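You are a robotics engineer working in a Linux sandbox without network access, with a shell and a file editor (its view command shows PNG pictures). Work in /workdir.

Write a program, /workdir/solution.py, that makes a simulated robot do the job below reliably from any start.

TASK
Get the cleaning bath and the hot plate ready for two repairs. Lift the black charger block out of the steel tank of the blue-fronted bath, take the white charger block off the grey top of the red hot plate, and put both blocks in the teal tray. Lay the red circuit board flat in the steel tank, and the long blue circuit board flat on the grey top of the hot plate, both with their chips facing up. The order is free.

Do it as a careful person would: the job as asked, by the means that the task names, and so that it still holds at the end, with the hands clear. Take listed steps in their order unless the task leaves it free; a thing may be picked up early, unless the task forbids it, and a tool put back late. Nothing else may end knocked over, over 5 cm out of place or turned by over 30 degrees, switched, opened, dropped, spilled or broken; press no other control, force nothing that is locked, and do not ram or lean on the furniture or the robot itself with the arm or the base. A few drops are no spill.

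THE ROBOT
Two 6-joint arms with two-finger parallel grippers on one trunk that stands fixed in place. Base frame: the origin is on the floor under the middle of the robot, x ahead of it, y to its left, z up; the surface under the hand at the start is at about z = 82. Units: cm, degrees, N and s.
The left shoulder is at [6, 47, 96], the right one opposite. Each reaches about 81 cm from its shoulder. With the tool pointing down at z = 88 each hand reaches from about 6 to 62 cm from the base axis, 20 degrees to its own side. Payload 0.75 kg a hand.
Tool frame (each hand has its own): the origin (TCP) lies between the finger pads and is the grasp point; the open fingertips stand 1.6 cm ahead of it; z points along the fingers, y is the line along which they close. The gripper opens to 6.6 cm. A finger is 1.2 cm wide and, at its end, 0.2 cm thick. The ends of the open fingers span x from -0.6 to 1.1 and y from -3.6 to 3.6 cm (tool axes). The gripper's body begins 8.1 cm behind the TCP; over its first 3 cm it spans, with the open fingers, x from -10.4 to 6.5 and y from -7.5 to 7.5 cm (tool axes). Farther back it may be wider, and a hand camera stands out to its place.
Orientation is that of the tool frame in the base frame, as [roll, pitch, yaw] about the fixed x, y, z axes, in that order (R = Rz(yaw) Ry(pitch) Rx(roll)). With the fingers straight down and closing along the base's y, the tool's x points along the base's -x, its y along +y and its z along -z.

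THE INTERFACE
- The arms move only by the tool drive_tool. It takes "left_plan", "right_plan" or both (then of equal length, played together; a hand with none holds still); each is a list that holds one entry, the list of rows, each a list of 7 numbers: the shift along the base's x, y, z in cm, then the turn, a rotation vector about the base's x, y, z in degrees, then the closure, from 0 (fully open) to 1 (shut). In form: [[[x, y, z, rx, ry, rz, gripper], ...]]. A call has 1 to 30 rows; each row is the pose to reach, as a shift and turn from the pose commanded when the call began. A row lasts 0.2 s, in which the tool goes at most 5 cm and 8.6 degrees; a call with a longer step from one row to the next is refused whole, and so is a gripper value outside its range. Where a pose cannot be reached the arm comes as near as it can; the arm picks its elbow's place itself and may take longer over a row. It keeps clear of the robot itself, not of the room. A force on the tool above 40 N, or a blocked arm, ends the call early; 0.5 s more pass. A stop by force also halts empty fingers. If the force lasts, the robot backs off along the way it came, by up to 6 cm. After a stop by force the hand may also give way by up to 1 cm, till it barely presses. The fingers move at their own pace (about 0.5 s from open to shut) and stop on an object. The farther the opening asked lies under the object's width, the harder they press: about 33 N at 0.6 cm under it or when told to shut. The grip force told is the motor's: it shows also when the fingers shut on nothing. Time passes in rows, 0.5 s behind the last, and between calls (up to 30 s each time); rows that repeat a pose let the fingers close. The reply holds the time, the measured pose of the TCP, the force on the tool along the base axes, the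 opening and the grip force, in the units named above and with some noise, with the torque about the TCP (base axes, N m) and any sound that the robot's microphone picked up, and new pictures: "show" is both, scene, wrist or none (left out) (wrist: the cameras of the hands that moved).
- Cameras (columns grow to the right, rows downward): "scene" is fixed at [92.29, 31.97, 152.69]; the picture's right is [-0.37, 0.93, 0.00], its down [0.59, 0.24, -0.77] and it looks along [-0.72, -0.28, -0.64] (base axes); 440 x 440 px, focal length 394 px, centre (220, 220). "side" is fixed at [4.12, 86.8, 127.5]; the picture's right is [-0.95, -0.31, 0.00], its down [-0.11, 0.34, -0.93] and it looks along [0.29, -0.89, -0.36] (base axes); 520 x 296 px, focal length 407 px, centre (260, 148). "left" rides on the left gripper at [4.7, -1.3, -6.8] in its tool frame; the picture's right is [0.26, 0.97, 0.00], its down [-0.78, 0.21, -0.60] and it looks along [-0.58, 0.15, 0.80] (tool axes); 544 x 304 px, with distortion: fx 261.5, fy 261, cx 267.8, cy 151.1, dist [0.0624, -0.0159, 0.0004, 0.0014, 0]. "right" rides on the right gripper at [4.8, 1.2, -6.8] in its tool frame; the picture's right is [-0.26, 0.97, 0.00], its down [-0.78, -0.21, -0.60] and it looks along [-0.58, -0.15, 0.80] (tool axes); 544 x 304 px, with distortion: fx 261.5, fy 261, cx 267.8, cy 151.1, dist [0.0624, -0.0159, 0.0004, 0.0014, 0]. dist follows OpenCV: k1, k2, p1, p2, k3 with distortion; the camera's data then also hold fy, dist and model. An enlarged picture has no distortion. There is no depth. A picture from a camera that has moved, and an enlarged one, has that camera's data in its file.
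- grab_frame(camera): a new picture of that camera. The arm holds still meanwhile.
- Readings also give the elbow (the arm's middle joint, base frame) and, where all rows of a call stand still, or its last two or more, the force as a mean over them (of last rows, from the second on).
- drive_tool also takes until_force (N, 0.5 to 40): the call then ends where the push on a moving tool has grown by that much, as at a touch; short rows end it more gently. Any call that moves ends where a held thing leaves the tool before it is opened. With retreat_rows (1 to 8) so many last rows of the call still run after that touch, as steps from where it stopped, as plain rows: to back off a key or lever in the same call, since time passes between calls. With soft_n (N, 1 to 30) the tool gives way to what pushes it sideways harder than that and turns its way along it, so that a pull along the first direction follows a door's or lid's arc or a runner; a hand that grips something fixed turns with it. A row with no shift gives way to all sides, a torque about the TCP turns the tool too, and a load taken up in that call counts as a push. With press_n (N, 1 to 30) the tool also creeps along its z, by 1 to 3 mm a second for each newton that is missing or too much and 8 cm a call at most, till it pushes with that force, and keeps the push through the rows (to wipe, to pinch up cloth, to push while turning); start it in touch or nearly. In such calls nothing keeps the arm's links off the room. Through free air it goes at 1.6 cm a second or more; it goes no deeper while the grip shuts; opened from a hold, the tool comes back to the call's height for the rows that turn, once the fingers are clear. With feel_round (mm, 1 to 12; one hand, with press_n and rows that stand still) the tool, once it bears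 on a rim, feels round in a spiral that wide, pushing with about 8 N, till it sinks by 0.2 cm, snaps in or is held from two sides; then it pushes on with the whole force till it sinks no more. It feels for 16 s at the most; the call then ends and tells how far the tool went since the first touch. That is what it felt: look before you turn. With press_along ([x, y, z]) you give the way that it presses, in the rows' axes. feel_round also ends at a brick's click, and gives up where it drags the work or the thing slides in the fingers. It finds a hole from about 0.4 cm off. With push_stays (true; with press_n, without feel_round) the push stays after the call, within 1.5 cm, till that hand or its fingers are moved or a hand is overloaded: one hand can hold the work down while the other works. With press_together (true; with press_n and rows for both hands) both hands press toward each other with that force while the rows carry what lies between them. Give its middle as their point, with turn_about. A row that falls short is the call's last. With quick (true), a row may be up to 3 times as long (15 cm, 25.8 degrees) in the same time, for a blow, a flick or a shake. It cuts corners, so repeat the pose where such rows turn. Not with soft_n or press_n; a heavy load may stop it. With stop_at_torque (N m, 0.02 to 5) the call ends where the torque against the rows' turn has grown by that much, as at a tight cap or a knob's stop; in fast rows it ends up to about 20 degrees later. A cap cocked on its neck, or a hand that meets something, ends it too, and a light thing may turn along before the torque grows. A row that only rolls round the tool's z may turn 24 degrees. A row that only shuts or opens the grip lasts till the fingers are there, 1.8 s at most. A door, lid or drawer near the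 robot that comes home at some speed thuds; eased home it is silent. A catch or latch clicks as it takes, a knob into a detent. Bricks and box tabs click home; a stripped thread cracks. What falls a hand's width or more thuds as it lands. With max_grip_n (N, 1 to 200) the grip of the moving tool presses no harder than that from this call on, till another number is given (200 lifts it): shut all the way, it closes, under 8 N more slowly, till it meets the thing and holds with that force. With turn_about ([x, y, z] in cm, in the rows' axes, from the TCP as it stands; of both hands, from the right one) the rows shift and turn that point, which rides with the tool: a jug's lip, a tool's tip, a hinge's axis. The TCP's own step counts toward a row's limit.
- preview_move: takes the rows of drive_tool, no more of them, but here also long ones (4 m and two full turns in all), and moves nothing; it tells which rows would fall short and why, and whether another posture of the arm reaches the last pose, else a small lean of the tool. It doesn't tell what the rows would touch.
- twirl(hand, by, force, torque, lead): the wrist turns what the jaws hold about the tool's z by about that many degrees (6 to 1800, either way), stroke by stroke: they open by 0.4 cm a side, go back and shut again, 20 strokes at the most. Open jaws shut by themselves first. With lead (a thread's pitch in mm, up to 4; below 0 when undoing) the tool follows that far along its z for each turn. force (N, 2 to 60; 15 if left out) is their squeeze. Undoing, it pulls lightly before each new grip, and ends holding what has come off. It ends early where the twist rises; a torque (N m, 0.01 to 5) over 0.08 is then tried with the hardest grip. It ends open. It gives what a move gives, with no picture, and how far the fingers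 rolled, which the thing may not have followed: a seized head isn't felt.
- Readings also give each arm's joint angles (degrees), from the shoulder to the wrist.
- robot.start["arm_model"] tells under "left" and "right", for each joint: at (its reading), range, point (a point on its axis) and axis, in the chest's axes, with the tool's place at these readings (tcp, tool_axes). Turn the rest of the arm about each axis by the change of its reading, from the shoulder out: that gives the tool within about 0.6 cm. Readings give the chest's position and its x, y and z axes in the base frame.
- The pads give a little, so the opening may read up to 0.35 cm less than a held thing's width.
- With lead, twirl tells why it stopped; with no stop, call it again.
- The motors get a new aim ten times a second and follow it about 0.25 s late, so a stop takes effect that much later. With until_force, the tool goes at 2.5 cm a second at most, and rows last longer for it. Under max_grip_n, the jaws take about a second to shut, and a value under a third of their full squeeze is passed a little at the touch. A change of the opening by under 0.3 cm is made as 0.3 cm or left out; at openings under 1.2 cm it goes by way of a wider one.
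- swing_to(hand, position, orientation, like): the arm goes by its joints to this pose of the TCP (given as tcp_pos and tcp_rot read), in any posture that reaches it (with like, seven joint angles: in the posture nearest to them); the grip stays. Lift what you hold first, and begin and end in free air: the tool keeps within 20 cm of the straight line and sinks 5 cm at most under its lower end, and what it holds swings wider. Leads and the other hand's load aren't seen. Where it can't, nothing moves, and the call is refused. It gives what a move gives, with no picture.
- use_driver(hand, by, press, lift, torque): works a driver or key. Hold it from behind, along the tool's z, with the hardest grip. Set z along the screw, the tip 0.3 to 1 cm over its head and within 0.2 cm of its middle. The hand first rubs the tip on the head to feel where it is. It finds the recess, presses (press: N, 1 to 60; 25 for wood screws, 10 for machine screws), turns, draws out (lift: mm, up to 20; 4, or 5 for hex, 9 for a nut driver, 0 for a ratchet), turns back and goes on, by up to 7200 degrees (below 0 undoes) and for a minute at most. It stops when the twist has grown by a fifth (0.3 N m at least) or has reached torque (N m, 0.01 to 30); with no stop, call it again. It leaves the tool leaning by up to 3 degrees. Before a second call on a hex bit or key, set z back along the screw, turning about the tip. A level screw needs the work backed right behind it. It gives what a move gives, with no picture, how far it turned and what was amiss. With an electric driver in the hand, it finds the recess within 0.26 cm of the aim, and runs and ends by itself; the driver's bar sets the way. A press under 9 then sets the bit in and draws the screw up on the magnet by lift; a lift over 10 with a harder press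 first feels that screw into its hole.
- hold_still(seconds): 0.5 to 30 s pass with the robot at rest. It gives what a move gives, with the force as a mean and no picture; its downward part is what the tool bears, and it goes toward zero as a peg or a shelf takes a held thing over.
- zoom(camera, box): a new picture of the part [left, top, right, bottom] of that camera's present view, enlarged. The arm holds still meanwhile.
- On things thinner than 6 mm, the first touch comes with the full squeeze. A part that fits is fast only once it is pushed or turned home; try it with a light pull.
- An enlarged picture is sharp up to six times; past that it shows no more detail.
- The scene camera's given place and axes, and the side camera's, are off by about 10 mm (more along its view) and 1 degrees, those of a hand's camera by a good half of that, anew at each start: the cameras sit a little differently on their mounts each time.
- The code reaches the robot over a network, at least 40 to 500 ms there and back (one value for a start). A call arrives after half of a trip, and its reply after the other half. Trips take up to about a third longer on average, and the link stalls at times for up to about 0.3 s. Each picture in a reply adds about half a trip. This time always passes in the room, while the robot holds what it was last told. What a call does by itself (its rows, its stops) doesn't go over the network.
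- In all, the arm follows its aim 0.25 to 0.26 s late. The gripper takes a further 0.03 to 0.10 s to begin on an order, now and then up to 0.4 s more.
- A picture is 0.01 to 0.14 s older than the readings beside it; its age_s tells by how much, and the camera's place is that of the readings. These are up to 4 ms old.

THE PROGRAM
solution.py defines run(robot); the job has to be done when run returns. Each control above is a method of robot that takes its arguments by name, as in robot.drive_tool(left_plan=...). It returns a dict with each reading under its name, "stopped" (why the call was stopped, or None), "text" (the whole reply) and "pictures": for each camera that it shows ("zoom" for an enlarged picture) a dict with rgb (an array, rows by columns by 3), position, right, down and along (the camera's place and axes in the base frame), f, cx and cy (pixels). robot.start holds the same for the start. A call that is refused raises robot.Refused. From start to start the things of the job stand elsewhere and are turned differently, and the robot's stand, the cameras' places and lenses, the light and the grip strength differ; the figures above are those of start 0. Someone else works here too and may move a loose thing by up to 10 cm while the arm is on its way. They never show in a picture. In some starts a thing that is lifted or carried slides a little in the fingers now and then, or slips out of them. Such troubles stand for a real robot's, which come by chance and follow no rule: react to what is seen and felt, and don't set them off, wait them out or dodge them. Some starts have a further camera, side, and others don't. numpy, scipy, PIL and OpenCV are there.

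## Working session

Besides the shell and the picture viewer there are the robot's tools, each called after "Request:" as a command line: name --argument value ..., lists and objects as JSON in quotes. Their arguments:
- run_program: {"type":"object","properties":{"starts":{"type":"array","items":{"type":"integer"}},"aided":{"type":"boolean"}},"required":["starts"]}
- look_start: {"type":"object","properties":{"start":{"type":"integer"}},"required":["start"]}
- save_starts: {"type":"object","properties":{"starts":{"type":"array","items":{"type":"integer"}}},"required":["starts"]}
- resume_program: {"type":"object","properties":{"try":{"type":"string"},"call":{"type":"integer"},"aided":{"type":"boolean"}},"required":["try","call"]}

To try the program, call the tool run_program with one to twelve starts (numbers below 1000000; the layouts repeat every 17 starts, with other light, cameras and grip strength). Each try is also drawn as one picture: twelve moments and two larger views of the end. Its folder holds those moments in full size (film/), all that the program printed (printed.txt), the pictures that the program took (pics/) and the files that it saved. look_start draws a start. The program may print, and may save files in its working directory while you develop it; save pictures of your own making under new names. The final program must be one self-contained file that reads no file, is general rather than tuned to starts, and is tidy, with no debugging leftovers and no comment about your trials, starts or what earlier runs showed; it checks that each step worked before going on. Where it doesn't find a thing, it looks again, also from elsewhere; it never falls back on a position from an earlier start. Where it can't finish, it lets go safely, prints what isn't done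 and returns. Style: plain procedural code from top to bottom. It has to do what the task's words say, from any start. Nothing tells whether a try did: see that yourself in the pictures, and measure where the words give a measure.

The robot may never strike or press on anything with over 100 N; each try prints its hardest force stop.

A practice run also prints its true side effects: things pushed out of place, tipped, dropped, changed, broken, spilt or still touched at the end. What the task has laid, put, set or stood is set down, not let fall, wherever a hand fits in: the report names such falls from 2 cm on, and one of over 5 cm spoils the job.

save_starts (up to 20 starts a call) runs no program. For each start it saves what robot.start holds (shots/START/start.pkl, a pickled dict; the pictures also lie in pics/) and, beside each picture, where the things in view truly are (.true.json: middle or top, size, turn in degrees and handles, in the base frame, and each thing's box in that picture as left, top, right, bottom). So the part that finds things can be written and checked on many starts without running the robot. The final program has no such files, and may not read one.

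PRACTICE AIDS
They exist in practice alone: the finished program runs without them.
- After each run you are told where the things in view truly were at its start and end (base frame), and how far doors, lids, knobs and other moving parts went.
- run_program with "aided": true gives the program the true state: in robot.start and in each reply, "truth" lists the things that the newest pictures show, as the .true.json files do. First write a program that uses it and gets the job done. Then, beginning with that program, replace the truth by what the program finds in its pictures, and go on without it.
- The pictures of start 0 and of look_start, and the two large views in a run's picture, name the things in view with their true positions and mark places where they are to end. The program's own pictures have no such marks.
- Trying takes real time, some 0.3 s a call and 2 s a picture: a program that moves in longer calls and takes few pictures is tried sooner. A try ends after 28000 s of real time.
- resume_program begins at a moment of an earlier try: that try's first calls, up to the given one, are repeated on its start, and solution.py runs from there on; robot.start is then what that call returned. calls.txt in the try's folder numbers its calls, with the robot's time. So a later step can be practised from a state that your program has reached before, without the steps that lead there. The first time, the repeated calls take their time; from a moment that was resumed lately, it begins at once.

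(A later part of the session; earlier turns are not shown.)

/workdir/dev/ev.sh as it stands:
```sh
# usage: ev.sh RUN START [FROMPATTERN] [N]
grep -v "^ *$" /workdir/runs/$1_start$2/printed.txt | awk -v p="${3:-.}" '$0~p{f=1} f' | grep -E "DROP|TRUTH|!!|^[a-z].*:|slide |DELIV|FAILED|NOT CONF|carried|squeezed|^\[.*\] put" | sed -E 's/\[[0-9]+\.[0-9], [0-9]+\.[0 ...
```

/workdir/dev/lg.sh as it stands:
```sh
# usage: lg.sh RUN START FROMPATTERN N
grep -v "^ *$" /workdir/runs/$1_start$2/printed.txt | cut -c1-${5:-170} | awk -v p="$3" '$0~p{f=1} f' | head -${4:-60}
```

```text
truly, at the start (base frame, cm): wall charger middle [41.6, 33.1, 92.5], turned -92.0 degrees; job tray middle [46.0, 5.0, 83.2], turned 0.0 degrees; wall charger middle [48.7, -28.1, 92.5], turned 157.0 degrees; logic board middle [31.8, 9.8, 82.2], turned 136.0 degrees; ultrasonic bath tank top [41.7, 33.1, 91.2], turned -90.0 degrees; logic board middle [33.1, -14.8, 82.2], turned 120.0 degrees; preheater plate top [44.0, -29.0, 91.2], turned -90.0 degrees; ultrasonic bath stop button middle [32.8, 25.4, 87.0], slid to -0.0 (shut 0.0, open 0.3); ultrasonic bath start button middle [32.8, 29.0, 87.0], slid to -0.0 (shut 0.0, open 0.3); ultrasonic bath time dial middle [32.0, 34.0, 86.5], turned to 120.0 degrees (shut 0.0, open 240.0); ultrasonic bath middle [41.7, 33.1, 89.3], turned -90.0 degrees; preheater heat dial middle [34.0, -29.3, 85.6], turned to 0.0 degrees (shut 0.0, open 240.0); mended lead left plug middle [57.0, 18.6, 82.6], turned -88.0 degrees; mended lead left half middle [57.1, 12.3, 82.4]; preheater middle [44.0, -29.0, 86.6], turned -90.0 degrees; preheater power switch middle [34.6, -35.5, 86.0], turned to -12.0 degrees (shut -12.0, open 12.0)
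truly, at the end (base frame, cm): wall charger middle [45.8, 8.8, 83.7], turned -138.0 degrees; job tray middle [45.6, 4.6, 83.2], turned -1.0 degrees; wall charger middle [45.6, -0.3, 83.7], turned -177.0 degrees; logic board middle [41.3, 32.7, 91.4], turned 90.0 degrees; ultrasonic bath tank top [41.7, 33.1, 91.2], turned -90.0 degrees; logic board middle [43.1, -29.3, 91.4], turned 90.0 degrees; preheater plate top [44.0, -29.0, 91.2], turned -90.0 degrees; ultrasonic bath time dial middle [32.0, 34.0, 86.5], turned to 120.0 degrees (shut 0.0, open 240.0); preheater power switch middle [34.6, -35.5, 86.0], turned to -12.0 degrees (shut -12.0, open 12.0); preheater heat dial middle [34.0, -29.3, 85.6], turned to 0.0 degrees (shut 0.0, open 240.0); ultrasonic bath middle [41.7, 33.1, 89.3], turned -90.0 degrees; preheater middle [44.0, -29.0, 86.6], turned -90.0 degrees; ultrasonic bath cord middle [48.8, 43.0, 83.0]; ultrasonic bath plug middle [47.9, 52.2, 84.1], turned -86.0 degrees; preheater cord middle [56.1, -33.8, 83.7]; screwdriver middle [55.7, -37.2, 82.6], turned 0.0 degrees
truly, parts that move: ultrasonic bath stop button slides from 0 (shut) to 3 (open) mm: -0 at the start, -0 to -0 on the way, -0 at the end; ultrasonic bath start button slides from 0 (shut) to 3 (open) mm: -0 at the start, -0 to -0 on the way, -0 at the end; ultrasonic bath time dial turns from 0 (shut) to 240 (open) degrees: 120 at the start, 120 to 120 on the way, 120 at the end; preheater heat dial turns from 0 (shut) to 240 (open) degrees: 0 at the start, 0 to 0 on the way, 0 at the end; preheater power switch turns from -12 (shut) to 12 (open) degrees: -12 at the start, -12 to -12 on the way, -12 at the end; board holder screw knob turns from 0 (shut) to 630 (open) degrees: 0 at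 the start, 0 to 0 on the way, 0 at the end; board holder jaw slides from 0 (shut) to 14 (open) mm: 0 at the start, 0 to 0 on the way, 0 at the end
ezed 4.25 32.5 (37.2,6.5,82.9|-0) F [0.7, -1.3, 5.5]
[230   361] DEEP (37.2,6.5,82.9|-0) [([35.4, 5.8, 83.6], 17)]
[230   361] put red board grip [0. 0. 0.] cost 1.4
[231   366]     touch from (41.7,33.4,92.8|-0) err [-0.08  0.04  0.74 -0.61 -0.5  -0.04] F [1.8, -1.1, 6.4]
[235   370]     touched at (41.9,33.3,91.5|0) F [-0.7, -0.5, 9.6]
[235   370]     carried 0.29
[236   372]     opening 5.6 gap 5.64 0.1 (41.8,33.2,91.5|0)
[238   376]     opening 6.6 gap 6.6 0.1 (41.5,33.3,96.6|-0)
[238   376] let go
[239   378]     travel left (37.9,34.8,104.2|-21) -> (37.9,34.8,104.2|-21) err [ 0.35 -0.19 -0.31 -0.4   1.18  0.19] gap 6.6
[241   379]   find red board v[51] r14 0.87/0.93 (41.1,33.3,91.2|-180) rise 0.4 0.3s
[241   379] DELIVERED red board (41.1,33.3,91.2|-180)
[242   382]     travel left (22.0,36.0,110.0|-0) -> (22.0,36.0,110.0|-0) err [ 0.24 -0.2   0.3  -0.52  0.28 -0.09] gap 6.6
                                                                                                                                                                                                                                                                                                                                                                                                                                                                                                                                                                                                                                                                                                                                                                                                                                                                                                                                                                                                                                                                                                                                                                                                                                                                                                                                                                                                             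                                                                                                                                                ['white charger:ok', 'slid', 'blue board:ok', 'black charger:ok', 'red board:ok'] 242 calls 52 pictures

start 13: the program ran to its end; ended at 392 s after 224 calls; force stops 0; side effects: none; picture: runs/013_start13/film.png
truly, at the start (base frame, cm): wall charger middle [36.6, 33.1, 92.5], turned -92.0 degrees; job tray middle [41.0, 5.0, 83.2], turned 0.0 degrees; wall charger middle [35.1, -24.8, 92.5], turned 114.0 degrees; logic board middle [27.3, 11.6, 82.2], turned 71.0 degrees; ultrasonic bath tank top [36.7, 33.1, 91.2], turned -90.0 degrees; logic board middle [38.8, -13.1, 82.2], turned 47.0 degrees; preheater plate top [39.0, -29.0, 91.2], turned -90.0 degrees; ultrasonic bath middle [36.7, 33.1, 89.3], turned -90.0 degrees; ultrasonic bath start button middle [27.8, 29.0, 87.0], slid to -0.0 (shut 0.0, open 0.3); ultrasonic bath time dial middle [27.0, 34.0, 86.5], turned to 120.0 degrees (shut 0.0, open 240.0); mended lead left plug middle [52.0, 18.6, 82.6], turned -88.0 degrees; mended lead left half middle [52.1, 12.3, 82.4]; preheater heat dial middle [29.0, -29.3, 85.6], turned to 0.0 degrees (shut 0.0, open 240.0); preheater middle [39.0, -29.0, 86.6], turned -90.0 degrees; sleeved splice middle [52.5, 5.5, 82.6], turned -88.0 degrees; ultrasonic bath cord middle [43.9, 43.1, 83.3]
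truly, at the end (base frame, cm): wall charger middle [40.7, 10.2, 83.7], turned -130.0 degrees; job tray middle [41.3, 5.4, 83.2], turned 0.0 degrees; wall charger middle [41.4, 1.1, 83.7], turned 139.0 degrees; logic board middle [36.1, 33.0, 91.4], turned 90.0 degrees; ultrasonic bath tank top [36.7, 33.1, 91.2], turned -90.0 degrees; logic board middle [39.7, -30.0, 91.4], turned 30.0 degrees; preheater plate top [39.0, -29.0, 91.2], turned -90.0 degrees; ultrasonic bath time dial middle [27.0, 34.0, 86.5], turned to 120.0 degrees (shut 0.0, open 240.0); ultrasonic bath start button middle [27.8, 29.0, 87.0], slid to -0.0 (shut 0.0, open 0.3); ultrasonic bath middle [36.7, 33.1, 89.3], turned -90.0 degrees; preheater power switch middle [29.6, -35.5, 86.0], turned to -12.0 degrees (shut -12.0, open 12.0); preheater heat dial middle [29.0, -29.3, 85.6], turned to 0.0 degrees (shut 0.0, open 240.0); preheater middle [39.0, -29.0, 86.6], turned -90.0 degrees; ultrasonic bath cord middle [43.7, 43.0, 83.0]; ultrasonic bath plug middle [42.9, 52.1, 84.0], turned -86.0 degrees; preheater cord middle [51.1, -33.8, 83.7]
truly, parts that move: ultrasonic bath start button slides from 0 (shut) to 3 (open) mm: -0 at the start, -0 to -0 on the way, -0 at the end; ultrasonic bath time dial turns from 0 (shut) to 240 (open) degrees: 120 at the start, 120 to 120 on the way, 120 at the end; preheater heat dial turns from 0 (shut) to 240 (open) degrees: 0 at the start, 0 to 0 on the way, 0 at the end; preheater power switch turns from -12 (shut) to 12 (open) degrees: -12 at the start, -12 to -12 on the way, -12 at the end; ultrasonic bath stop button slides from 0 (shut) to 3 (open) mm: -0 at the start, -0 to -0 on the way, -0 at the end; board holder screw knob turns from 0 (shut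) to 630 (open) degrees: 0 at the start, 0 to 0 on the way, 0 at the end; board holder jaw slides from 0 (shut) to 14 (open) mm: 0 at the start, 0 to 0 on the way, 0 at the end
  squeezed 4.26 32.1 (31.2,8.1,82.5|-0) F [-1.7, 3.3, 4.9]
[212   369] DEEP (31.2,8.1,82.5|-0) [([30.9, 8.7, 83.6], 16)]
[212   369] put red board grip [0. 0. 0.] cost 0.9
[213   374]     touch from (35.9,32.4,93.0|0) err [-0.03 -0.01  0.9  -0.52 -0.64  0.14] F [1.3, -0.8, 6.8]
[217   379]     touched at (36.0,32.4,91.4|0) F [-2.8, 1.0, 14.8]
[217   379]     carried 0.18
[218   381]     opening 5.6 gap 5.55 0.1 (36.0,32.2,91.5|0)
[220   385]     opening 6.6 gap 6.57 0.0 (35.8,32.4,96.8|-0)
[220   385] let go
[221   387]     travel left (32.2,34.2,104.2|-26) -> (32.2,34.2,104.2|-26) err [ 0.35 -0.19 -0.08 -0.2   0.98 -0.05] gap 6.57
[223   389]   find red board v[48] r14 0.91/1.00 (35.1,32.3,91.2|-179) rise 0.8 0.3s
[223   389] DELIVERED red board (35.1,32.3,91.2|-179)
[224   392]     travel left (22.0,36.0,110.0|-0) -> (22.0,36.0,110.0|-0) err [ 0.49 -0.16  0.44 -0.48  0.09 -0.1 ] gap 6.57
                                                                                                                                                                                                                                                                                                                                                                                                                                                                                                                                                                                                                                                                                                                                                                                                                                                                                                                                                                                                                                                                                                                                                                                                                                                                                                                                                                        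                                                                                                                                                                                     ['white charger:ok', 'blue board:ok', 'black charger:ok', 'red board:ok'] 224 calls 49 pictures

start 29: the program ran to its end; ended at 407 s after 239 calls; force stops 0; side effects: none; picture: runs/013_start29/film.png
truly, at the start (base frame, cm): wall charger middle [36.6, 33.1, 92.5], turned -92.0 degrees; job tray middle [42.2, 10.5, 83.4], turned -5.0 degrees; wall charger middle [39.5, -25.6, 92.5], turned 155.0 degrees; logic board middle [26.0, 2.6, 82.2], turned 3.0 degrees; ultrasonic bath tank top [36.7, 33.1, 91.2], turned -90.0 degrees; logic board middle [27.1, -12.5, 82.2], turned 100.0 degrees; preheater plate top [39.0, -29.0, 91.2], turned -90.0 degrees; preheater middle [39.0, -29.0, 86.6], turned -90.0 degrees; preheater heat dial middle [29.0, -29.3, 85.6], turned to 0.0 degrees (shut 0.0, open 240.0); ultrasonic bath stop button middle [27.8, 25.4, 87.0], slid to -0.0 (shut 0.0, open 0.3); preheater power switch middle [29.6, -35.5, 86.0], turned to -12.0 degrees (shut -12.0, open 12.0); ultrasonic bath start button middle [27.8, 29.0, 87.0], slid to -0.0 (shut 0.0, open 0.3); tweezers middle [52.0, -18.0, 82.4], turned -80.0 degrees; mended lead right plug middle [53.0, -7.6, 82.6], turned -88.0 degrees; ultrasonic bath middle [36.7, 33.1, 89.3], turned -90.0 degrees; ultrasonic bath time dial middle [27.0, 34.0, 86.5], turned to 120.0 degrees (shut 0.0, open 240.0)
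truly, at the end (base frame, cm): wall charger middle [42.4, 15.4, 83.8], turned -144.0 degrees; job tray middle [42.4, 10.7, 83.4], turned -5.0 degrees; wall charger middle [41.8, 6.6, 83.8], turned 176.0 degrees; logic board middle [35.2, 33.5, 91.4], turned 90.0 degrees; ultrasonic bath tank top [36.7, 33.1, 91.2], turned -90.0 degrees; logic board middle [37.7, -29.1, 91.4], turned 78.0 degrees; preheater plate top [39.0, -29.0, 91.2], turned -90.0 degrees; preheater power switch middle [29.6, -35.5, 86.0], turned to -12.0 degrees (shut -12.0, open 12.0); ultrasonic bath middle [36.7, 33.1, 89.3], turned -90.0 degrees; preheater heat dial middle [29.0, -29.3, 85.6], turned to 0.0 degrees (shut 0.0, open 240.0); preheater middle [39.0, -29.0, 86.6], turned -90.0 degrees; ultrasonic bath cord middle [43.8, 43.0, 83.0]; ultrasonic bath plug middle [42.9, 52.2, 84.1], turned -86.0 degrees; preheater cord middle [51.1, -33.8, 83.7]; screwdriver middle [50.7, -37.2, 82.6], turned 0.0 degrees; preheater plug middle [56.1, -39.0, 84.3], turned -90.0 degrees
truly, parts that move: preheater heat dial turns from 0 (shut) to 240 (open) degrees: 0 at the start, 0 to 0 on the way, 0 at the end; ultrasonic bath stop button slides from 0 (shut) to 3 (open) mm: -0 at the start, -0 to -0 on the way, -0 at the end; preheater power switch turns from -12 (shut) to 12 (open) degrees: -12 at the start, -12 to -12 on the way, -12 at the end; ultrasonic bath start button slides from 0 (shut) to 3 (open) mm: -0 at the start, -0 to -0 on the way, -0 at the end; ultrasonic bath time dial turns from 0 (shut) to 240 (open) degrees: 120 at the start, 120 to 120 on the way, 120 at the end; bench power supply voltage dial turns from 0 (shut) to 240 (open) degrees: 0 at the start, 0 to 0 on the way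, 0 at the end; board holder screw knob turns from 0 (shut) to 630 (open) degrees: 0 at the start, 0 to 0 on the way, 0 at the end; board holder jaw slides from 0 (shut) to 14 (open) mm: 0 at the start, 0 to 0 on the way, 0 at the end
queezed 4.21 32.5 (33.5,9.3,82.3|-5) F [-1.2, 3.8, 0.9]
[227   384] DEEP (33.5,9.3,82.3|-5) [([31.7, 9.8, 83.6], 16)]
[227   384] put red board grip [0. 0. 0.] cost 1.2
[228   389]     touch from (36.7,33.1,92.8|1) err [-0.12 -0.05  0.69 -0.84 -0.58  0.13] F [1.3, -1.6, 6.1]
[232   393]     touched at (36.6,33.3,91.4|1) F [-4.7, 1.7, 5.7]
[232   393]     carried 0.17
[233   396]     opening 5.6 gap 5.59 0.0 (36.6,33.2,91.4|1)
[235   400]     opening 6.6 gap 6.6 0.0 (36.5,33.4,96.7|1)
[235   400] let go
[236   402]     travel left (32.8,35.0,104.2|-24) -> (32.8,35.0,104.2|-24) err [ 0.22 -0.05  0.09 -0.84  0.71  0.25] gap 6.6
[238   404]   find red board v[52] r14 0.92/0.95 (35.3,33.6,91.2|-179) rise 0.4 0.3s
[238   404] DELIVERED red board (35.3,33.6,91.2|-179)
[239   406]     travel left (22.0,36.0,110.0|-0) -> (22.0,36.0,110.0|-0) err [ 0.33 -0.06  0.16 -0.61  0.1  -0.  ] gap 6.6
                                                                                                                                                                                                                                                                                                                                                                                                                                                                                                                                                                                                                                                                                                                                                                                                                                                                                                                                                                                                                                                                                                                                                                                                                                                                                                                      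                                                                                                                                                                                                                                       ['white charger:ok', 'slid', 'blue board:ok', 'black charger:ok', 'red board:ok'] 239 calls 53 pictures

start 34: the program ran to its end; ended at 449 s after 262 calls; force stops 0; side effects: none; picture: runs/013_start34/film.png
truly, at the start (base frame, cm): wall charger middle [36.6, 38.1, 92.5], turned -92.0 degrees; job tray middle [42.0, 10.5, 83.4], turned 1.0 degrees; wall charger middle [42.3, -25.5, 92.5], turned -34.0 degrees; logic board middle [31.4, 6.2, 82.2], turned 177.0 degrees; ultrasonic bath tank top [36.7, 38.0, 91.2], turned -90.0 degrees; logic board middle [30.5, -7.5, 82.2], turned 76.0 degrees; preheater plate top [39.0, -24.0, 91.2], turned -90.0 degrees; ultrasonic bath stop button middle [27.8, 30.4, 87.0], slid to -0.0 (shut 0.0, open 0.3); ultrasonic bath start button middle [27.8, 34.0, 87.0], slid to -0.0 (shut 0.0, open 0.3); preheater heat dial middle [28.9, -24.3, 85.6], turned to 0.0 degrees (shut 0.0, open 240.0); ultrasonic bath middle [36.8, 38.0, 89.3], turned -90.0 degrees; preheater middle [39.0, -24.0, 86.6], turned -90.0 degrees; mended lead left half middle [52.1, 17.3, 82.4]; sleeved splice middle [52.5, 10.5, 82.6], turned -88.0 degrees; mended lead left plug middle [52.0, 23.6, 82.6], turned -88.0 degrees; preheater power switch middle [29.6, -30.5, 86.0], turned to -12.0 degrees (shut -12.0, open 12.0)
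truly, at the end (base frame, cm): wall charger middle [42.5, 16.4, 83.8], turned -140.0 degrees; job tray middle [42.6, 11.5, 83.4], turned -2.0 degrees; wall charger middle [41.7, 6.2, 83.8], turned 0.0 degrees; logic board middle [35.3, 38.6, 91.4], turned -89.0 degrees; ultrasonic bath tank top [36.7, 38.1, 91.2], turned -90.0 degrees; logic board middle [38.3, -23.5, 91.4], turned 57.0 degrees; preheater plate top [39.0, -24.0, 91.2], turned -90.0 degrees; ultrasonic bath time dial middle [27.0, 39.0, 86.5], turned to 120.0 degrees (shut 0.0, open 240.0); ultrasonic bath middle [36.8, 38.1, 89.3], turned -90.0 degrees; preheater power switch middle [29.6, -30.5, 86.0], turned to -12.0 degrees (shut -12.0, open 12.0); preheater heat dial middle [28.9, -24.3, 85.6], turned to 0.0 degrees (shut 0.0, open 240.0); preheater middle [39.0, -24.0, 86.6], turned -90.0 degrees; ultrasonic bath cord middle [43.8, 48.0, 83.2]; ultrasonic bath plug middle [43.2, 57.0, 84.1], turned -87.0 degrees; screwdriver middle [50.7, -32.2, 82.6], turned 0.0 degrees; preheater cord middle [51.1, -28.8, 83.7]
truly, parts that move: ultrasonic bath stop button slides from 0 (shut) to 3 (open) mm: -0 at the start, -0 to -0 on the way, -0 at the end; ultrasonic bath start button slides from 0 (shut) to 3 (open) mm: -0 at the start, -0 to -0 on the way, -0 at the end; preheater heat dial turns from 0 (shut) to 240 (open) degrees: 0 at the start, 0 to 0 on the way, 0 at the end; preheater power switch turns from -12 (shut) to 12 (open) degrees: -12 at the start, -12 to -12 on the way, -12 at the end; ultrasonic bath time dial turns from 0 (shut) to 240 (open) degrees: 120 at the start, 120 to 120 on the way, 120 at the end; bench power supply voltage dial turns from 0 (shut) to 240 (open) degrees: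 0 at the start, 0 to 0 on the way, 0 at the end; board holder screw knob turns from 0 (shut) to 630 (open) degrees: 0 at the start, 0 to 0 on the way, 0 at the end; board holder jaw slides from 0 (shut) to 14 (open) mm: 0 at the start, 0 to 0 on the way, 0 at the end
) err [-0.07 -0.11  0.75 -0.79 -0.6  -0.15] F [0.2, -1.5, 7.0]
[252   432]     touched at (36.6,38.5,91.3|4) F [-0.2, -0.8, 10.8]
[252   432]     carried 0.13
[253   434]     opening 5.6 gap 5.56 0.1 (36.5,38.4,91.4|4)
[255   438]     opening 6.6 gap 6.59 0.1 (36.3,38.7,96.9|4)
[255   438] let go
[256   440]     travel left (32.5,39.7,104.2|-15) -> (32.5,39.7,104.2|-15) err [ 0.28 -0.06  0.06 -0.63  0.82  0.25] gap 6.59
[258   441]   find red board v[55] r14 0.94/0.72 (35.1,38.9,91.2|4) rise 0.4 0.3s
[259   444]     travel left (32.1,35.9,104.2|44) -> (32.1,35.9,104.2|44) err [-0.07  0.1  -0.02  0.23 -0.   -0.28] gap 6.59
[261   446]   find red board v[56] r14 0.91/1.00 (34.5,38.4,91.2|4) rise 1.6 0.3s
[261   446] DELIVERED red board (34.5,38.4,91.2|4)
[262   449]     travel left (22.0,36.0,110.0|-0) -> (22.0,36.0,110.0|-0) err [ 0.39 -0.2   0.45 -0.43 -0.06  0.39] gap 6.59
                                                                                                                                                                                                                                                                                                                                                                                                                                                                                                                                                                                                                                                                                                                                                                                                                                                                                                                                                                                                                                                                                                                                                                                                                                                                                            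                                                                                                                                                                                                                                                                 ['white charger:ok', 'slid', 'blue board:ok', 'black charger:ok', 'slid', 'red board:ok'] 262 calls 57 pictures

start 42: the program ran to its end; ended at 355 s after 220 calls; force stops 0; side effects: none; picture: runs/013_start42/film.png
truly, at the start (base frame, cm): wall charger middle [36.6, 33.1, 92.5], turned -92.0 degrees; job tray middle [41.0, 5.0, 83.2], turned 0.0 degrees; wall charger middle [42.0, -28.1, 92.5], turned -75.0 degrees; logic board middle [27.2, 7.1, 82.2], turned -101.0 degrees; ultrasonic bath tank top [36.7, 33.0, 91.2], turned -90.0 degrees; logic board middle [27.2, -11.9, 82.2], turned 54.0 degrees; preheater plate top [39.0, -29.0, 91.2], turned -90.0 degrees; ultrasonic bath stop button middle [27.8, 25.4, 87.0], slid to -0.0 (shut 0.0, open 0.3); preheater middle [39.0, -29.0, 86.6], turned -90.0 degrees; ultrasonic bath start button middle [27.8, 29.0, 87.0], slid to -0.0 (shut 0.0, open 0.3); preheater heat dial middle [28.9, -29.3, 85.6], turned to 0.0 degrees (shut 0.0, open 240.0); ultrasonic bath middle [36.8, 33.0, 89.3], turned -90.0 degrees; tweezers middle [52.0, -18.0, 82.4], turned -80.0 degrees; mended lead right plug middle [53.0, -7.6, 82.6], turned -88.0 degrees; ultrasonic bath time dial middle [27.0, 34.0, 86.5], turned to 120.0 degrees (shut 0.0, open 240.0); preheater power switch middle [29.6, -35.5, 86.0], turned to -12.0 degrees (shut -12.0, open 12.0)
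truly, at the end (base frame, cm): wall charger middle [40.1, 9.3, 83.7], turned -40.0 degrees; job tray middle [40.8, 5.2, 83.2], turned 0.0 degrees; wall charger middle [41.2, 1.5, 83.7], turned -41.0 degrees; logic board middle [35.6, 32.5, 91.4], turned -88.0 degrees; ultrasonic bath tank top [36.7, 33.1, 91.2], turned -90.0 degrees; logic board middle [40.1, -30.0, 91.4], turned 19.0 degrees; preheater plate top [39.0, -29.0, 91.2], turned -90.0 degrees; preheater power switch middle [29.6, -35.5, 86.0], turned to -12.0 degrees (shut -12.0, open 12.0); ultrasonic bath middle [36.8, 33.1, 89.3], turned -90.0 degrees; preheater heat dial middle [28.9, -29.3, 85.6], turned to 0.0 degrees (shut 0.0, open 240.0); preheater middle [39.0, -29.0, 86.6], turned -90.0 degrees; ultrasonic bath cord middle [43.8, 43.0, 83.1]; ultrasonic bath plug middle [43.1, 52.0, 84.1], turned -88.0 degrees; preheater cord middle [51.1, -33.8, 83.7]; screwdriver middle [50.7, -37.2, 82.6], turned 0.0 degrees; preheater plug middle [56.0, -39.0, 84.3], turned -90.0 degrees
truly, parts that move: ultrasonic bath stop button slides from 0 (shut) to 3 (open) mm: -0 at the start, -0 to -0 on the way, -0 at the end; ultrasonic bath start button slides from 0 (shut) to 3 (open) mm: -0 at the start, -0 to -0 on the way, -0 at the end; preheater heat dial turns from 0 (shut) to 240 (open) degrees: 0 at the start, 0 to 0 on the way, 0 at the end; ultrasonic bath time dial turns from 0 (shut) to 240 (open) degrees: 120 at the start, 120 to 120 on the way, 120 at the end; preheater power switch turns from -12 (shut) to 12 (open) degrees: -12 at the start, -12 to -12 on the way, -12 at the end; board holder screw knob turns from 0 (shut) to 630 (open) degrees: 0 at the start, 0 to 0 on the way, 0 at the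 end; board holder jaw slides from 0 (shut) to 14 (open) mm: 0 at the start, 0 to 0 on the way, 0 at the end
  squeezed 4.32 33.4 (31.5,5.7,82.5|-4) F [0.3, -5.5, -0.9]
[208   334] DEEP (31.5,5.7,82.5|-4) [([30.5, 6.7, 83.6], 17)]
[208   334] put red board grip [0. 0. 0.] cost 1.0
[209   340]     touch from (36.6,31.5,92.7|-2) err [-0.15  0.04  0.63 -0.52 -0.53 -0.02] F [0.6, -0.8, 5.4]
[213   344]     touched at (36.8,31.5,91.3|-2) F [-0.7, -0.7, 8.9]
[213   344]     carried 0.13
[214   346]     opening 5.6 gap 5.57 0.0 (36.7,31.3,91.4|-2)
[216   349]     opening 6.6 gap 6.59 0.1 (36.6,31.6,96.8|-2)
[216   349] let go
[217   351]     travel left (33.0,33.4,104.2|-27) -> (33.0,33.4,104.2|-27) err [ 0.24 -0.07 -0.07 -0.33  0.89  0.25] gap 6.59
[219   352]   find red board v[47] r14 1.00/0.95 (35.3,31.5,91.2|-0) rise 1.2 0.3s
[219   352] DELIVERED red board (35.3,31.5,91.2|-0)
[220   355]     travel left (22.0,36.0,110.0|-0) -> (22.0,36.0,110.0|-0) err [ 0.16 -0.2   0.38 -0.48 -0.06  0.03] gap 6.59
                                                                                                                                                                                                                                                                                                                                                                                                                                                                                                                                                                                                                                                                                                                                                                                                                                                                                                                                                                                                                                                                                                                                                                                                                                                                                                                                                                                                                                            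                                                                                                                 ['white charger:ok', 'blue board:ok', 'black charger:ok', 'red board:ok'] 220 calls 48 pictures

start 12: the program ran to its end; ended at 566 s after 304 calls; force stops 0; side effects: none; picture: runs/013_start12/film.png
truly, at the start (base frame, cm): wall charger middle [36.6, 33.1, 92.5], turned -92.0 degrees; job tray middle [42.2, 10.5, 83.4], turned -5.0 degrees; wall charger middle [39.5, -25.6, 92.5], turned 154.0 degrees; logic board middle [26.0, 2.6, 82.2], turned 3.0 degrees; ultrasonic bath tank top [36.7, 33.0, 91.2], turned -90.0 degrees; logic board middle [27.1, -12.5, 82.2], turned 100.0 degrees; preheater plate top [39.0, -29.0, 91.2], turned -90.0 degrees; ultrasonic bath stop button middle [27.8, 25.4, 87.0], slid to -0.0 (shut 0.0, open 0.3); ultrasonic bath start button middle [27.8, 29.0, 87.0], slid to -0.0 (shut 0.0, open 0.3); preheater heat dial middle [28.9, -29.3, 85.6], turned to 0.0 degrees (shut 0.0, open 240.0); preheater middle [39.0, -29.0, 86.6], turned -90.0 degrees; ultrasonic bath middle [36.8, 33.0, 89.3], turned -90.0 degrees; ultrasonic bath time dial middle [27.0, 34.0, 86.5], turned to 120.0 degrees (shut 0.0, open 240.0); preheater power switch middle [29.6, -35.5, 86.0], turned to -12.0 degrees (shut -12.0, open 12.0); mended lead right plug middle [53.0, -7.6, 82.6], turned -88.0 degrees; tweezers middle [52.0, -18.0, 82.4], turned -80.0 degrees
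truly, at the end (base frame, cm): wall charger middle [42.3, 14.9, 83.8], turned -144.0 degrees; job tray middle [42.0, 10.4, 83.4], turned -5.0 degrees; wall charger middle [41.6, 7.0, 83.8], turned 174.0 degrees; logic board middle [35.3, 33.4, 91.4], turned 90.0 degrees; ultrasonic bath tank top [36.7, 33.1, 91.2], turned -90.0 degrees; logic board middle [37.5, -29.1, 91.4], turned 78.0 degrees; preheater plate top [39.0, -29.0, 91.2], turned -90.0 degrees; preheater power switch middle [29.6, -35.5, 86.0], turned to -12.0 degrees (shut -12.0, open 12.0); ultrasonic bath middle [36.8, 33.1, 89.3], turned -90.0 degrees; preheater heat dial middle [28.9, -29.3, 85.6], turned to 0.0 degrees (shut 0.0, open 240.0); preheater middle [39.0, -29.0, 86.6], turned -90.0 degrees; ultrasonic bath cord middle [43.8, 43.0, 83.1]; ultrasonic bath plug middle [43.0, 52.0, 84.1], turned -87.0 degrees; preheater cord middle [51.1, -33.8, 83.7]; screwdriver middle [50.7, -37.2, 82.6], turned 0.0 degrees; preheater plug middle [56.0, -39.0, 84.3], turned -90.0 degrees
truly, parts that move: ultrasonic bath stop button slides from 0 (shut) to 3 (open) mm: -0 at the start, -0 to -0 on the way, -0 at the end; ultrasonic bath start button slides from 0 (shut) to 3 (open) mm: -0 at the start, -0 to -0 on the way, -0 at the end; preheater heat dial turns from 0 (shut) to 240 (open) degrees: 0 at the start, 0 to 0 on the way, 0 at the end; ultrasonic bath time dial turns from 0 (shut) to 240 (open) degrees: 120 at the start, 120 to 120 on the way, 120 at the end; preheater power switch turns from -12 (shut) to 12 (open) degrees: -12 at the start, -12 to -12 on the way, -12 at the end; board holder screw knob turns from 0 (shut) to 630 (open) degrees: 0 at the start, 0 to 0 on the way, 0 at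 the end; board holder jaw slides from 0 (shut) to 14 (open) mm: 0 at the start, 0 to 0 on the way, 0 at the end
squeezed 4.2 33.0 (33.5,9.1,82.2|-4) F [-0.3, 2.8, 4.0]
[292   543] DEEP (33.5,9.1,82.2|-4) [([31.5, 9.8, 83.6], 16)]
[292   543] put red board grip [0. 0. 0.] cost 1.2
[293   548]     touch from (37.0,33.2,92.9|1) err [-0.12  0.1   0.79 -0.99 -0.29  0.07] F [2.7, -2.3, 6.3]
[297   553]     touched at (37.1,33.2,91.5|1) F [-6.3, 2.2, 4.9]
[297   553]     carried 0.34
[298   555]     opening 5.6 gap 5.58 0.1 (37.1,33.1,91.6|1)
[300   559]     opening 6.6 gap 6.6 0.0 (36.8,33.3,97.0|1)
[300   559] let go
[301   561]     travel left (33.3,34.9,104.2|-24) -> (33.3,34.9,104.2|-24) err [ 0.22  0.02  0.04 -0.73  1.2  -0.01] gap 6.6
[303   562]   find red board v[66] r14 0.94/1.00 (35.7,33.5,91.2|-179) rise 0.8 0.3s
[303   562] DELIVERED red board (35.7,33.5,91.2|-179)
[304   565]     travel left (22.0,36.0,110.0|-0) -> (22.0,36.0,110.0|-0) err [ 0.3  -0.04  0.46 -0.83  0.29 -0.37] gap 6.6
                                                                                                                                                                                                                                                                                                                                                                                                                                                                                                                                                                                                                                                                                                                                                                                                                                                                                                                                                                                                                                                                                                                                                                                                                                                                                                                                                                                                                                                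                                                                                                             ['white charger:ok', 'slid', 'blue board:ok', 'black charger:ok', 'red board:ok'] 304 calls 67 pictures
```

```bash
cd /workdir; sh dev/ev.sh 013 5 . 80; echo; sh dev/lg.sh 013 5 "DELIVERED black" 110
```

```text
[ 96 176] squeezed 3.93 30.7 (38.8,-33.1,91.9|126) F [2.8, -1.7, 4.4]
[ 96 176] put white charger grip [-0.1 0. 0.2] cost 2.4
[ 97 179] !! TEXT ['stopped in row 8 (right hand): the held thing left the tool; the commanded pose is now the measured one']
white charger: the right hand fell short of its aim (stopped in row 8 (right hand): the held thing left the tool; the commanded pose is now the measured one)
[117 218] squeezed 3.9 31.1 (38.2,-26.4,91.9|112) F [-3.9, -2.2, 2.2]
[117 218] put white charger grip [-0.14 0. 0.2 ] cost 2.0
[125 230] carried -0.13
[134 243] DELIVERED white charger (42.0,1.6,82.4|-96)
[151 268] squeezed 4.5 31.4 (34.4,-11.7,82.1|54) F [3.4, 2.0, 12.4]
[159 282] squeezed 4.29 33.1 (40.9,-6.5,82.1|88) F [-0.6, 0.3, 0.0]
[160 282] put blue board grip [0. 0. 0.] cost 0.0
[165 292] carried 0.57
[171 300] DELIVERED blue board (39.7,-29.1,91.2|29)
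[190 333] squeezed 3.9 30.8 (37.7,34.0,91.3|-0) F [-6.7, 4.5, 2.0]
[190 333] put black charger grip [0.02 0. 0.2 ] cost 1.4
[193 340] carried 4.11
black charger: the black charger met something on its way down
[201 352] carried 0.73
[223 388] squeezed 3.9 31.1 (38.9,33.6,91.4|2) F [-0.8, 2.4, 3.0]
[223 388] put black charger grip [0.79 0. 0.2 ] cost 4.5
[231 401] carried 0.04
[240 414] DELIVERED black charger (44.3,9.6,82.4|128)
[246 423] slide 1.0 (30.5,10.8,82.5|-60) [-2. 0. 0.] 0.2s
[277 470] squeezed 4.5 31.2 (27.9,10.3,82.0|-84) F [-5.3, 5.8, 12.2]
[286 485] squeezed 4.2 32.8 (33.3,8.2,82.2|-4) F [-3.1, 1.8, 4.4]
[287 485] put red board grip [0. 0. 0.] cost 1.2
[292 495] carried 0.08
[301 509] DELIVERED red board (36.0,33.7,91.2|-175)

[240   414] DELIVERED black charger (44.3,9.6,82.4|128)
[241   418]     travel left (35.5,13.8,106.1|-48) -> (35.5,13.8,106.1|-48) err [ 0.42 -0.33 -1.05  0.73  1.69  0.39] gap 6.6
[243   419]   find tray v[51] r14 0.83/0.83 (42.0,6.1,82.0|-3) rise -0.4 0.4s
[244   422]     travel left (28.2,14.4,95.0|-56) -> (28.2,14.4,95.0|-56) err [ 0.03  0.17 -0.28  0.42  1.27  0.51] gap 6.6
[246   423]   find red board v[52] r14 1.06/1.00 (30.5,10.8,82.0|96) rise 0.4 0.3s
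[246   423] slide 1.0 (30.5,10.8,82.5|-60) [-2.  0.  0.] 0.2s
[247   426]     travel left (30.5,10.8,89.9|-60) -> (30.5,10.8,89.9|-60) err [ 0.02  0.15  0.79 -0.53  0.64  0.55] gap 6.6
[248   428]     steer (30.5,10.8,87.4|-60) err [ 0.01 -0.11 -0.19 -0.28  0.05 -0.4 ] F [2.2, -0.9, 6.7]
[249   428]   find red board v[53] r1.4 0.76/0.65 (30.5,10.6,82.0|95) rise 0.0 0.1s
[250   431]     steer (30.5,10.6,84.7|-61) err [-0.03  0.13  0.15  0.1   0.2   0.32] F [1.8, -2.0, 5.7]
[251   431]   find red board v[54] r1.4 0.78/0.60 (30.3,10.7,82.0|95) rise 0.0 0.1s
[252   433]     opening 0.0 gap 0.0 26.3 (30.4,10.7,84.7|-61)
[253   434]     steer (30.3,10.7,83.7|-61) err [-0.01 -0.13  0.09  0.15 -0.09 -0.03] F [2.6, -0.9, 5.7]
[254   436]     steer (30.3,10.7,82.9|-61) err [-0.09 -0.06  0.    0.1  -0.21 -0.07] F [1.0, -1.9, 5.9]
[254   436]     touch from (30.2,10.6,82.9|-61) err [-0.09 -0.06  0.    0.1  -0.21 -0.07] F [1.0, -1.9, 5.9]
[257   439]     touched at (30.4,10.4,82.4|-61) F [0.6, -2.2, 20.1]
[260   445]     opening 6.6 gap 6.6 0.1 (27.9,11.1,87.4|-61)
[261   448]     travel left (35.4,13.7,106.1|-49) -> (35.4,13.7,106.1|-49) err [-0.11 -0.02  0.28 -0.42  0.91 -0.13] gap 6.6
[263   449]   find tray v[55] r14 0.83/0.86 (42.1,6.2,82.0|-4) rise -0.4 0.4s
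[264   452]     travel left (26.1,14.3,95.0|-58) -> (26.1,14.3,95.0|-58) err [ 0.01  0.03 -0.34  0.62  1.59  0.54] gap 6.6
[266   453]   find red board v[56] r14 1.04/1.00 (28.1,10.8,82.0|95) rise 0.4 0.2s
[266   453] grip 1.4 (array([0., 0., 0.]), np.float64(180.0), np.float64(0.0)) 6.6 0.0s
[267   456]     travel left (28.1,10.8,89.9|-85) -> (28.1,10.8,89.9|-85) err [-0.07  0.28  0.37  0.11  1.33  0.71] gap 6.6
[268   458]     steer (28.1,10.8,87.4|-85) err [ 0.1  -0.13  0.38 -0.57  0.1  -0.23] F [3.1, -1.8, 5.7]
[269   458]   find red board v[57] r1.4 0.70/0.62 (28.0,10.8,82.0|96) rise 0.4 0.1s
[270   461]     steer (28.0,10.8,85.1|-84) err [-0.06 -0.16 -0.14 -0.05 -0.5  -0.53] F [2.3, -1.4, 6.1]
[271   461]   find red board v[58] r1.4 0.76/0.65 (28.0,10.5,82.0|96) rise 0.0 0.1s
[271   461]     opening 6.6 gap 6.6 0.0 (27.9,10.6,85.0|-85)
[272   462]     steer (28.0,10.5,83.7|-84) err [-0.18  0.09 -0.01  0.35  0.17 -0.26] F [-0.6, 0.6, 5.7]
[273   464]     steer (28.0,10.5,82.9|-84) err [ 0.03 -0.14  0.06 -0.13 -0.07 -0.2 ] F [1.3, -3.0, 5.3]
[273   464]     touch from (28.0,10.4,83.0|-84) err [ 0.03 -0.14  0.06 -0.13 -0.07 -0.2 ] F [1.3, -3.0, 5.3]
[276   467]     touched at (28.1,10.3,82.0|-84) F [0.9, -0.7, 17.2]
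[277   470]     squeezed 4.5 31.2 (27.9,10.3,82.0|-84) F [-5.3, 5.8, 12.2]
[277   470] prop (33.3,8.5,83.7|176) (33.5,8.5,83.8|-4) from (28.0,10.5,82.0|-84)
[279   475]     steer (33.5,8.5,84.0|-4) err [-0.09  0.24 -0.05  0.25  0.31  0.13] F [-5.2, 10.0, 3.7]
[280   477]     opening 5.7 gap 5.7 0.0 (33.4,8.5,84.0|-4)
[281   478]     steer (33.3,8.5,83.1|-4) err [ 0.14 -0.23  0.34 -0.45 -0.25 -0.14] F [2.5, -2.9, 5.8]
[281   478]     touch from (33.4,8.2,83.4|-4) err [ 0.14 -0.23  0.34 -0.45 -0.25 -0.14] F [2.5, -2.9, 5.8]
[285   483]     touched at (33.4,8.2,82.2|-4) F [-2.7, 5.5, 4.4]
[286   485]     squeezed 4.2 32.8 (33.3,8.2,82.2|-4) F [-3.1, 1.8, 4.4]
[287   485] DEEP (33.3,8.2,82.2|-4) [([31.0, 8.7, 83.6], 16)]
[287   485] put red board grip [0. 0. 0.] cost 1.2
[288   491]     touch from (37.2,33.7,92.8|3) err [-0.   -0.06  0.74 -0.67 -0.4   0.07] F [1.6, -1.3, 6.5]
[292   495]     touched at (37.3,33.7,91.3|3) F [-3.3, -0.1, 9.7]
[292   495]     carried 0.08
[293   497]     opening 5.6 gap 5.55 0.2 (37.2,33.4,91.3|3)
[295   501]     opening 6.6 gap 6.6 0.2 (37.0,33.9,96.8|3)
[295   501] let go
[296   503]     travel left (33.4,35.4,104.2|-23) -> (33.4,35.4,104.2|-23) err [ 0.29 -0.1   0.02 -0.48  1.04  0.46] gap 6.6
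[298   504]   find red board v[60] r14 0.85/0.75 (35.8,33.9,91.2|-178) rise 0.8 0.3s
[299   508]     travel left (32.4,31.4,104.2|36) -> (32.4,31.4,104.2|36) err [0.02 0.09 0.15 0.22 0.05 0.17] gap 6.6
[301   509]   find red board v[61] r14 0.94/1.00 (36.0,33.7,91.2|-175) rise 0.8 0.3s
[301   509] DELIVERED red board (36.0,33.7,91.2|-175)
[302   512]     travel left (22.0,36.0,110.0|-0) -> (22.0,36.0,110.0|-0) err [ 0.44 -0.07  0.48 -0.54 -0.17  0.58] gap 6.6
                                                                                                                                                                          
```

```bash
cd /workdir; for s in 2 9 13 29 34 42 12; do echo "== $s"; grep -E "prop|DEEP|!!|^[a-z].*:" runs/013_start$s/printed.txt | cut -c1-200; done
```

```text
== 2
[141   226] prop (41.1,-7.8,83.7|88) (41.1,-6.9,84.1|88) from (32.9,-11.8,81.8|59)
[151   241] DEEP (40.8,-7.8,81.7|88) [([39.9, -9.0, 83.6], 16)]
black charger: the black charger met something on its way down
[248   400] prop (32.7,6.8,83.7|180) (32.8,6.8,83.7|-0) from (28.4,7.2,82.0|-72)
[249   403] !! TEXT ['stopped in row 10 (left hand): the held thing left the tool; the commanded pose is now the measured one']
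red board: the fingers missed the red board
[279   454] prop (32.7,6.8,83.7|180) (30.9,6.8,83.0|-0) from (27.9,9.3,82.0|-50)
[288   469] DEEP (32.7,6.9,82.1|0) [([31.2, 7.4, 83.6], 17)]
== 9
[147   236] prop (36.2,0.1,83.7|-179) (36.3,0.1,83.7|1) from (31.1,-10.6,81.9|30)
[157   250] DEEP (36.3,0.4,82.1|1) [([35.2, -0.7, 83.6], 17)]
[221   348] prop (37.1,6.6,83.7|180) (37.2,6.6,83.7|-0) from (32.4,10.8,82.6|45)
[230   361] DEEP (37.2,6.5,82.9|-0) [([35.4, 5.8, 83.6], 17)]
== 13
[129   229] prop (41.6,-9.0,83.7|87) (41.7,-7.0,84.4|87) from (37.9,-13.3,82.5|133)
[138   244] DEEP (41.2,-9.1,82.8|87) [([40.8, -9.0, 83.6], 16)]
[202   354] prop (31.0,8.3,83.7|180) (31.0,8.3,83.7|-0) from (26.7,11.0,82.2|-20)
[212   369] DEEP (31.2,8.1,82.5|-0) [([30.9, 8.7, 83.6], 16)]
== 29
[146   252] prop (38.8,0.1,83.7|-95) (38.7,-0.7,83.4|85) from (25.2,-9.6,82.6|11)
[154   266] DEEP (38.7,-0.2,83.2|85) [([39.8, -2.7, 83.7], 18)]
[217   368] prop (33.4,9.8,83.7|175) (33.8,9.8,83.8|-5) from (26.3,2.3,82.1|-87)
[227   384] DEEP (33.5,9.3,82.3|-5) [([31.7, 9.8, 83.6], 16)]
== 34
[144   254] prop (40.7,-1.5,83.7|-88) (40.7,-1.4,83.7|92) from (28.2,-3.7,82.7|-13)
[153   270] DEEP (40.9,-1.5,83.2|92) [([41.5, -2.5, 83.7], 17)]
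[237   406] prop (33.4,10.5,83.7|-0) (33.6,10.5,83.8|-0) from (27.7,4.0,82.0|-91)
[247   422] DEEP (33.5,10.3,82.2|0) [([31.9, 10.7, 83.6], 16)]
== 42
[125   204] prop (39.7,-8.1,83.7|87) (39.8,-7.1,84.1|87) from (25.5,-12.7,82.8|140)
[134   219] DEEP (39.8,-7.9,83.3|87) [([40.6, -8.6, 83.7], 17)]
[198   321] prop (31.3,5.8,83.7|-4) (31.3,5.8,83.7|-4) from (26.9,6.1,82.1|-14)
[208   334] DEEP (31.5,5.7,82.5|-4) [([30.5, 6.7, 83.6], 17)]
== 12
[168   299] prop (38.3,-0.4,83.7|-96) (38.4,-0.3,83.7|84) from (27.9,-8.2,82.6|11)
[177   314] DEEP (38.5,-0.3,82.9|84) [([39.2, -3.0, 83.7], 18)]
red board: the fingers missed the red board
red board: the fingers missed the red board
[282   527] prop (33.4,9.2,83.7|176) (33.5,9.2,83.7|-4) from (25.6,2.0,82.0|-89)
[292   543] DEEP (33.5,9.1,82.2|-4) [([31.5, 9.8, 83.6], 16)]
```

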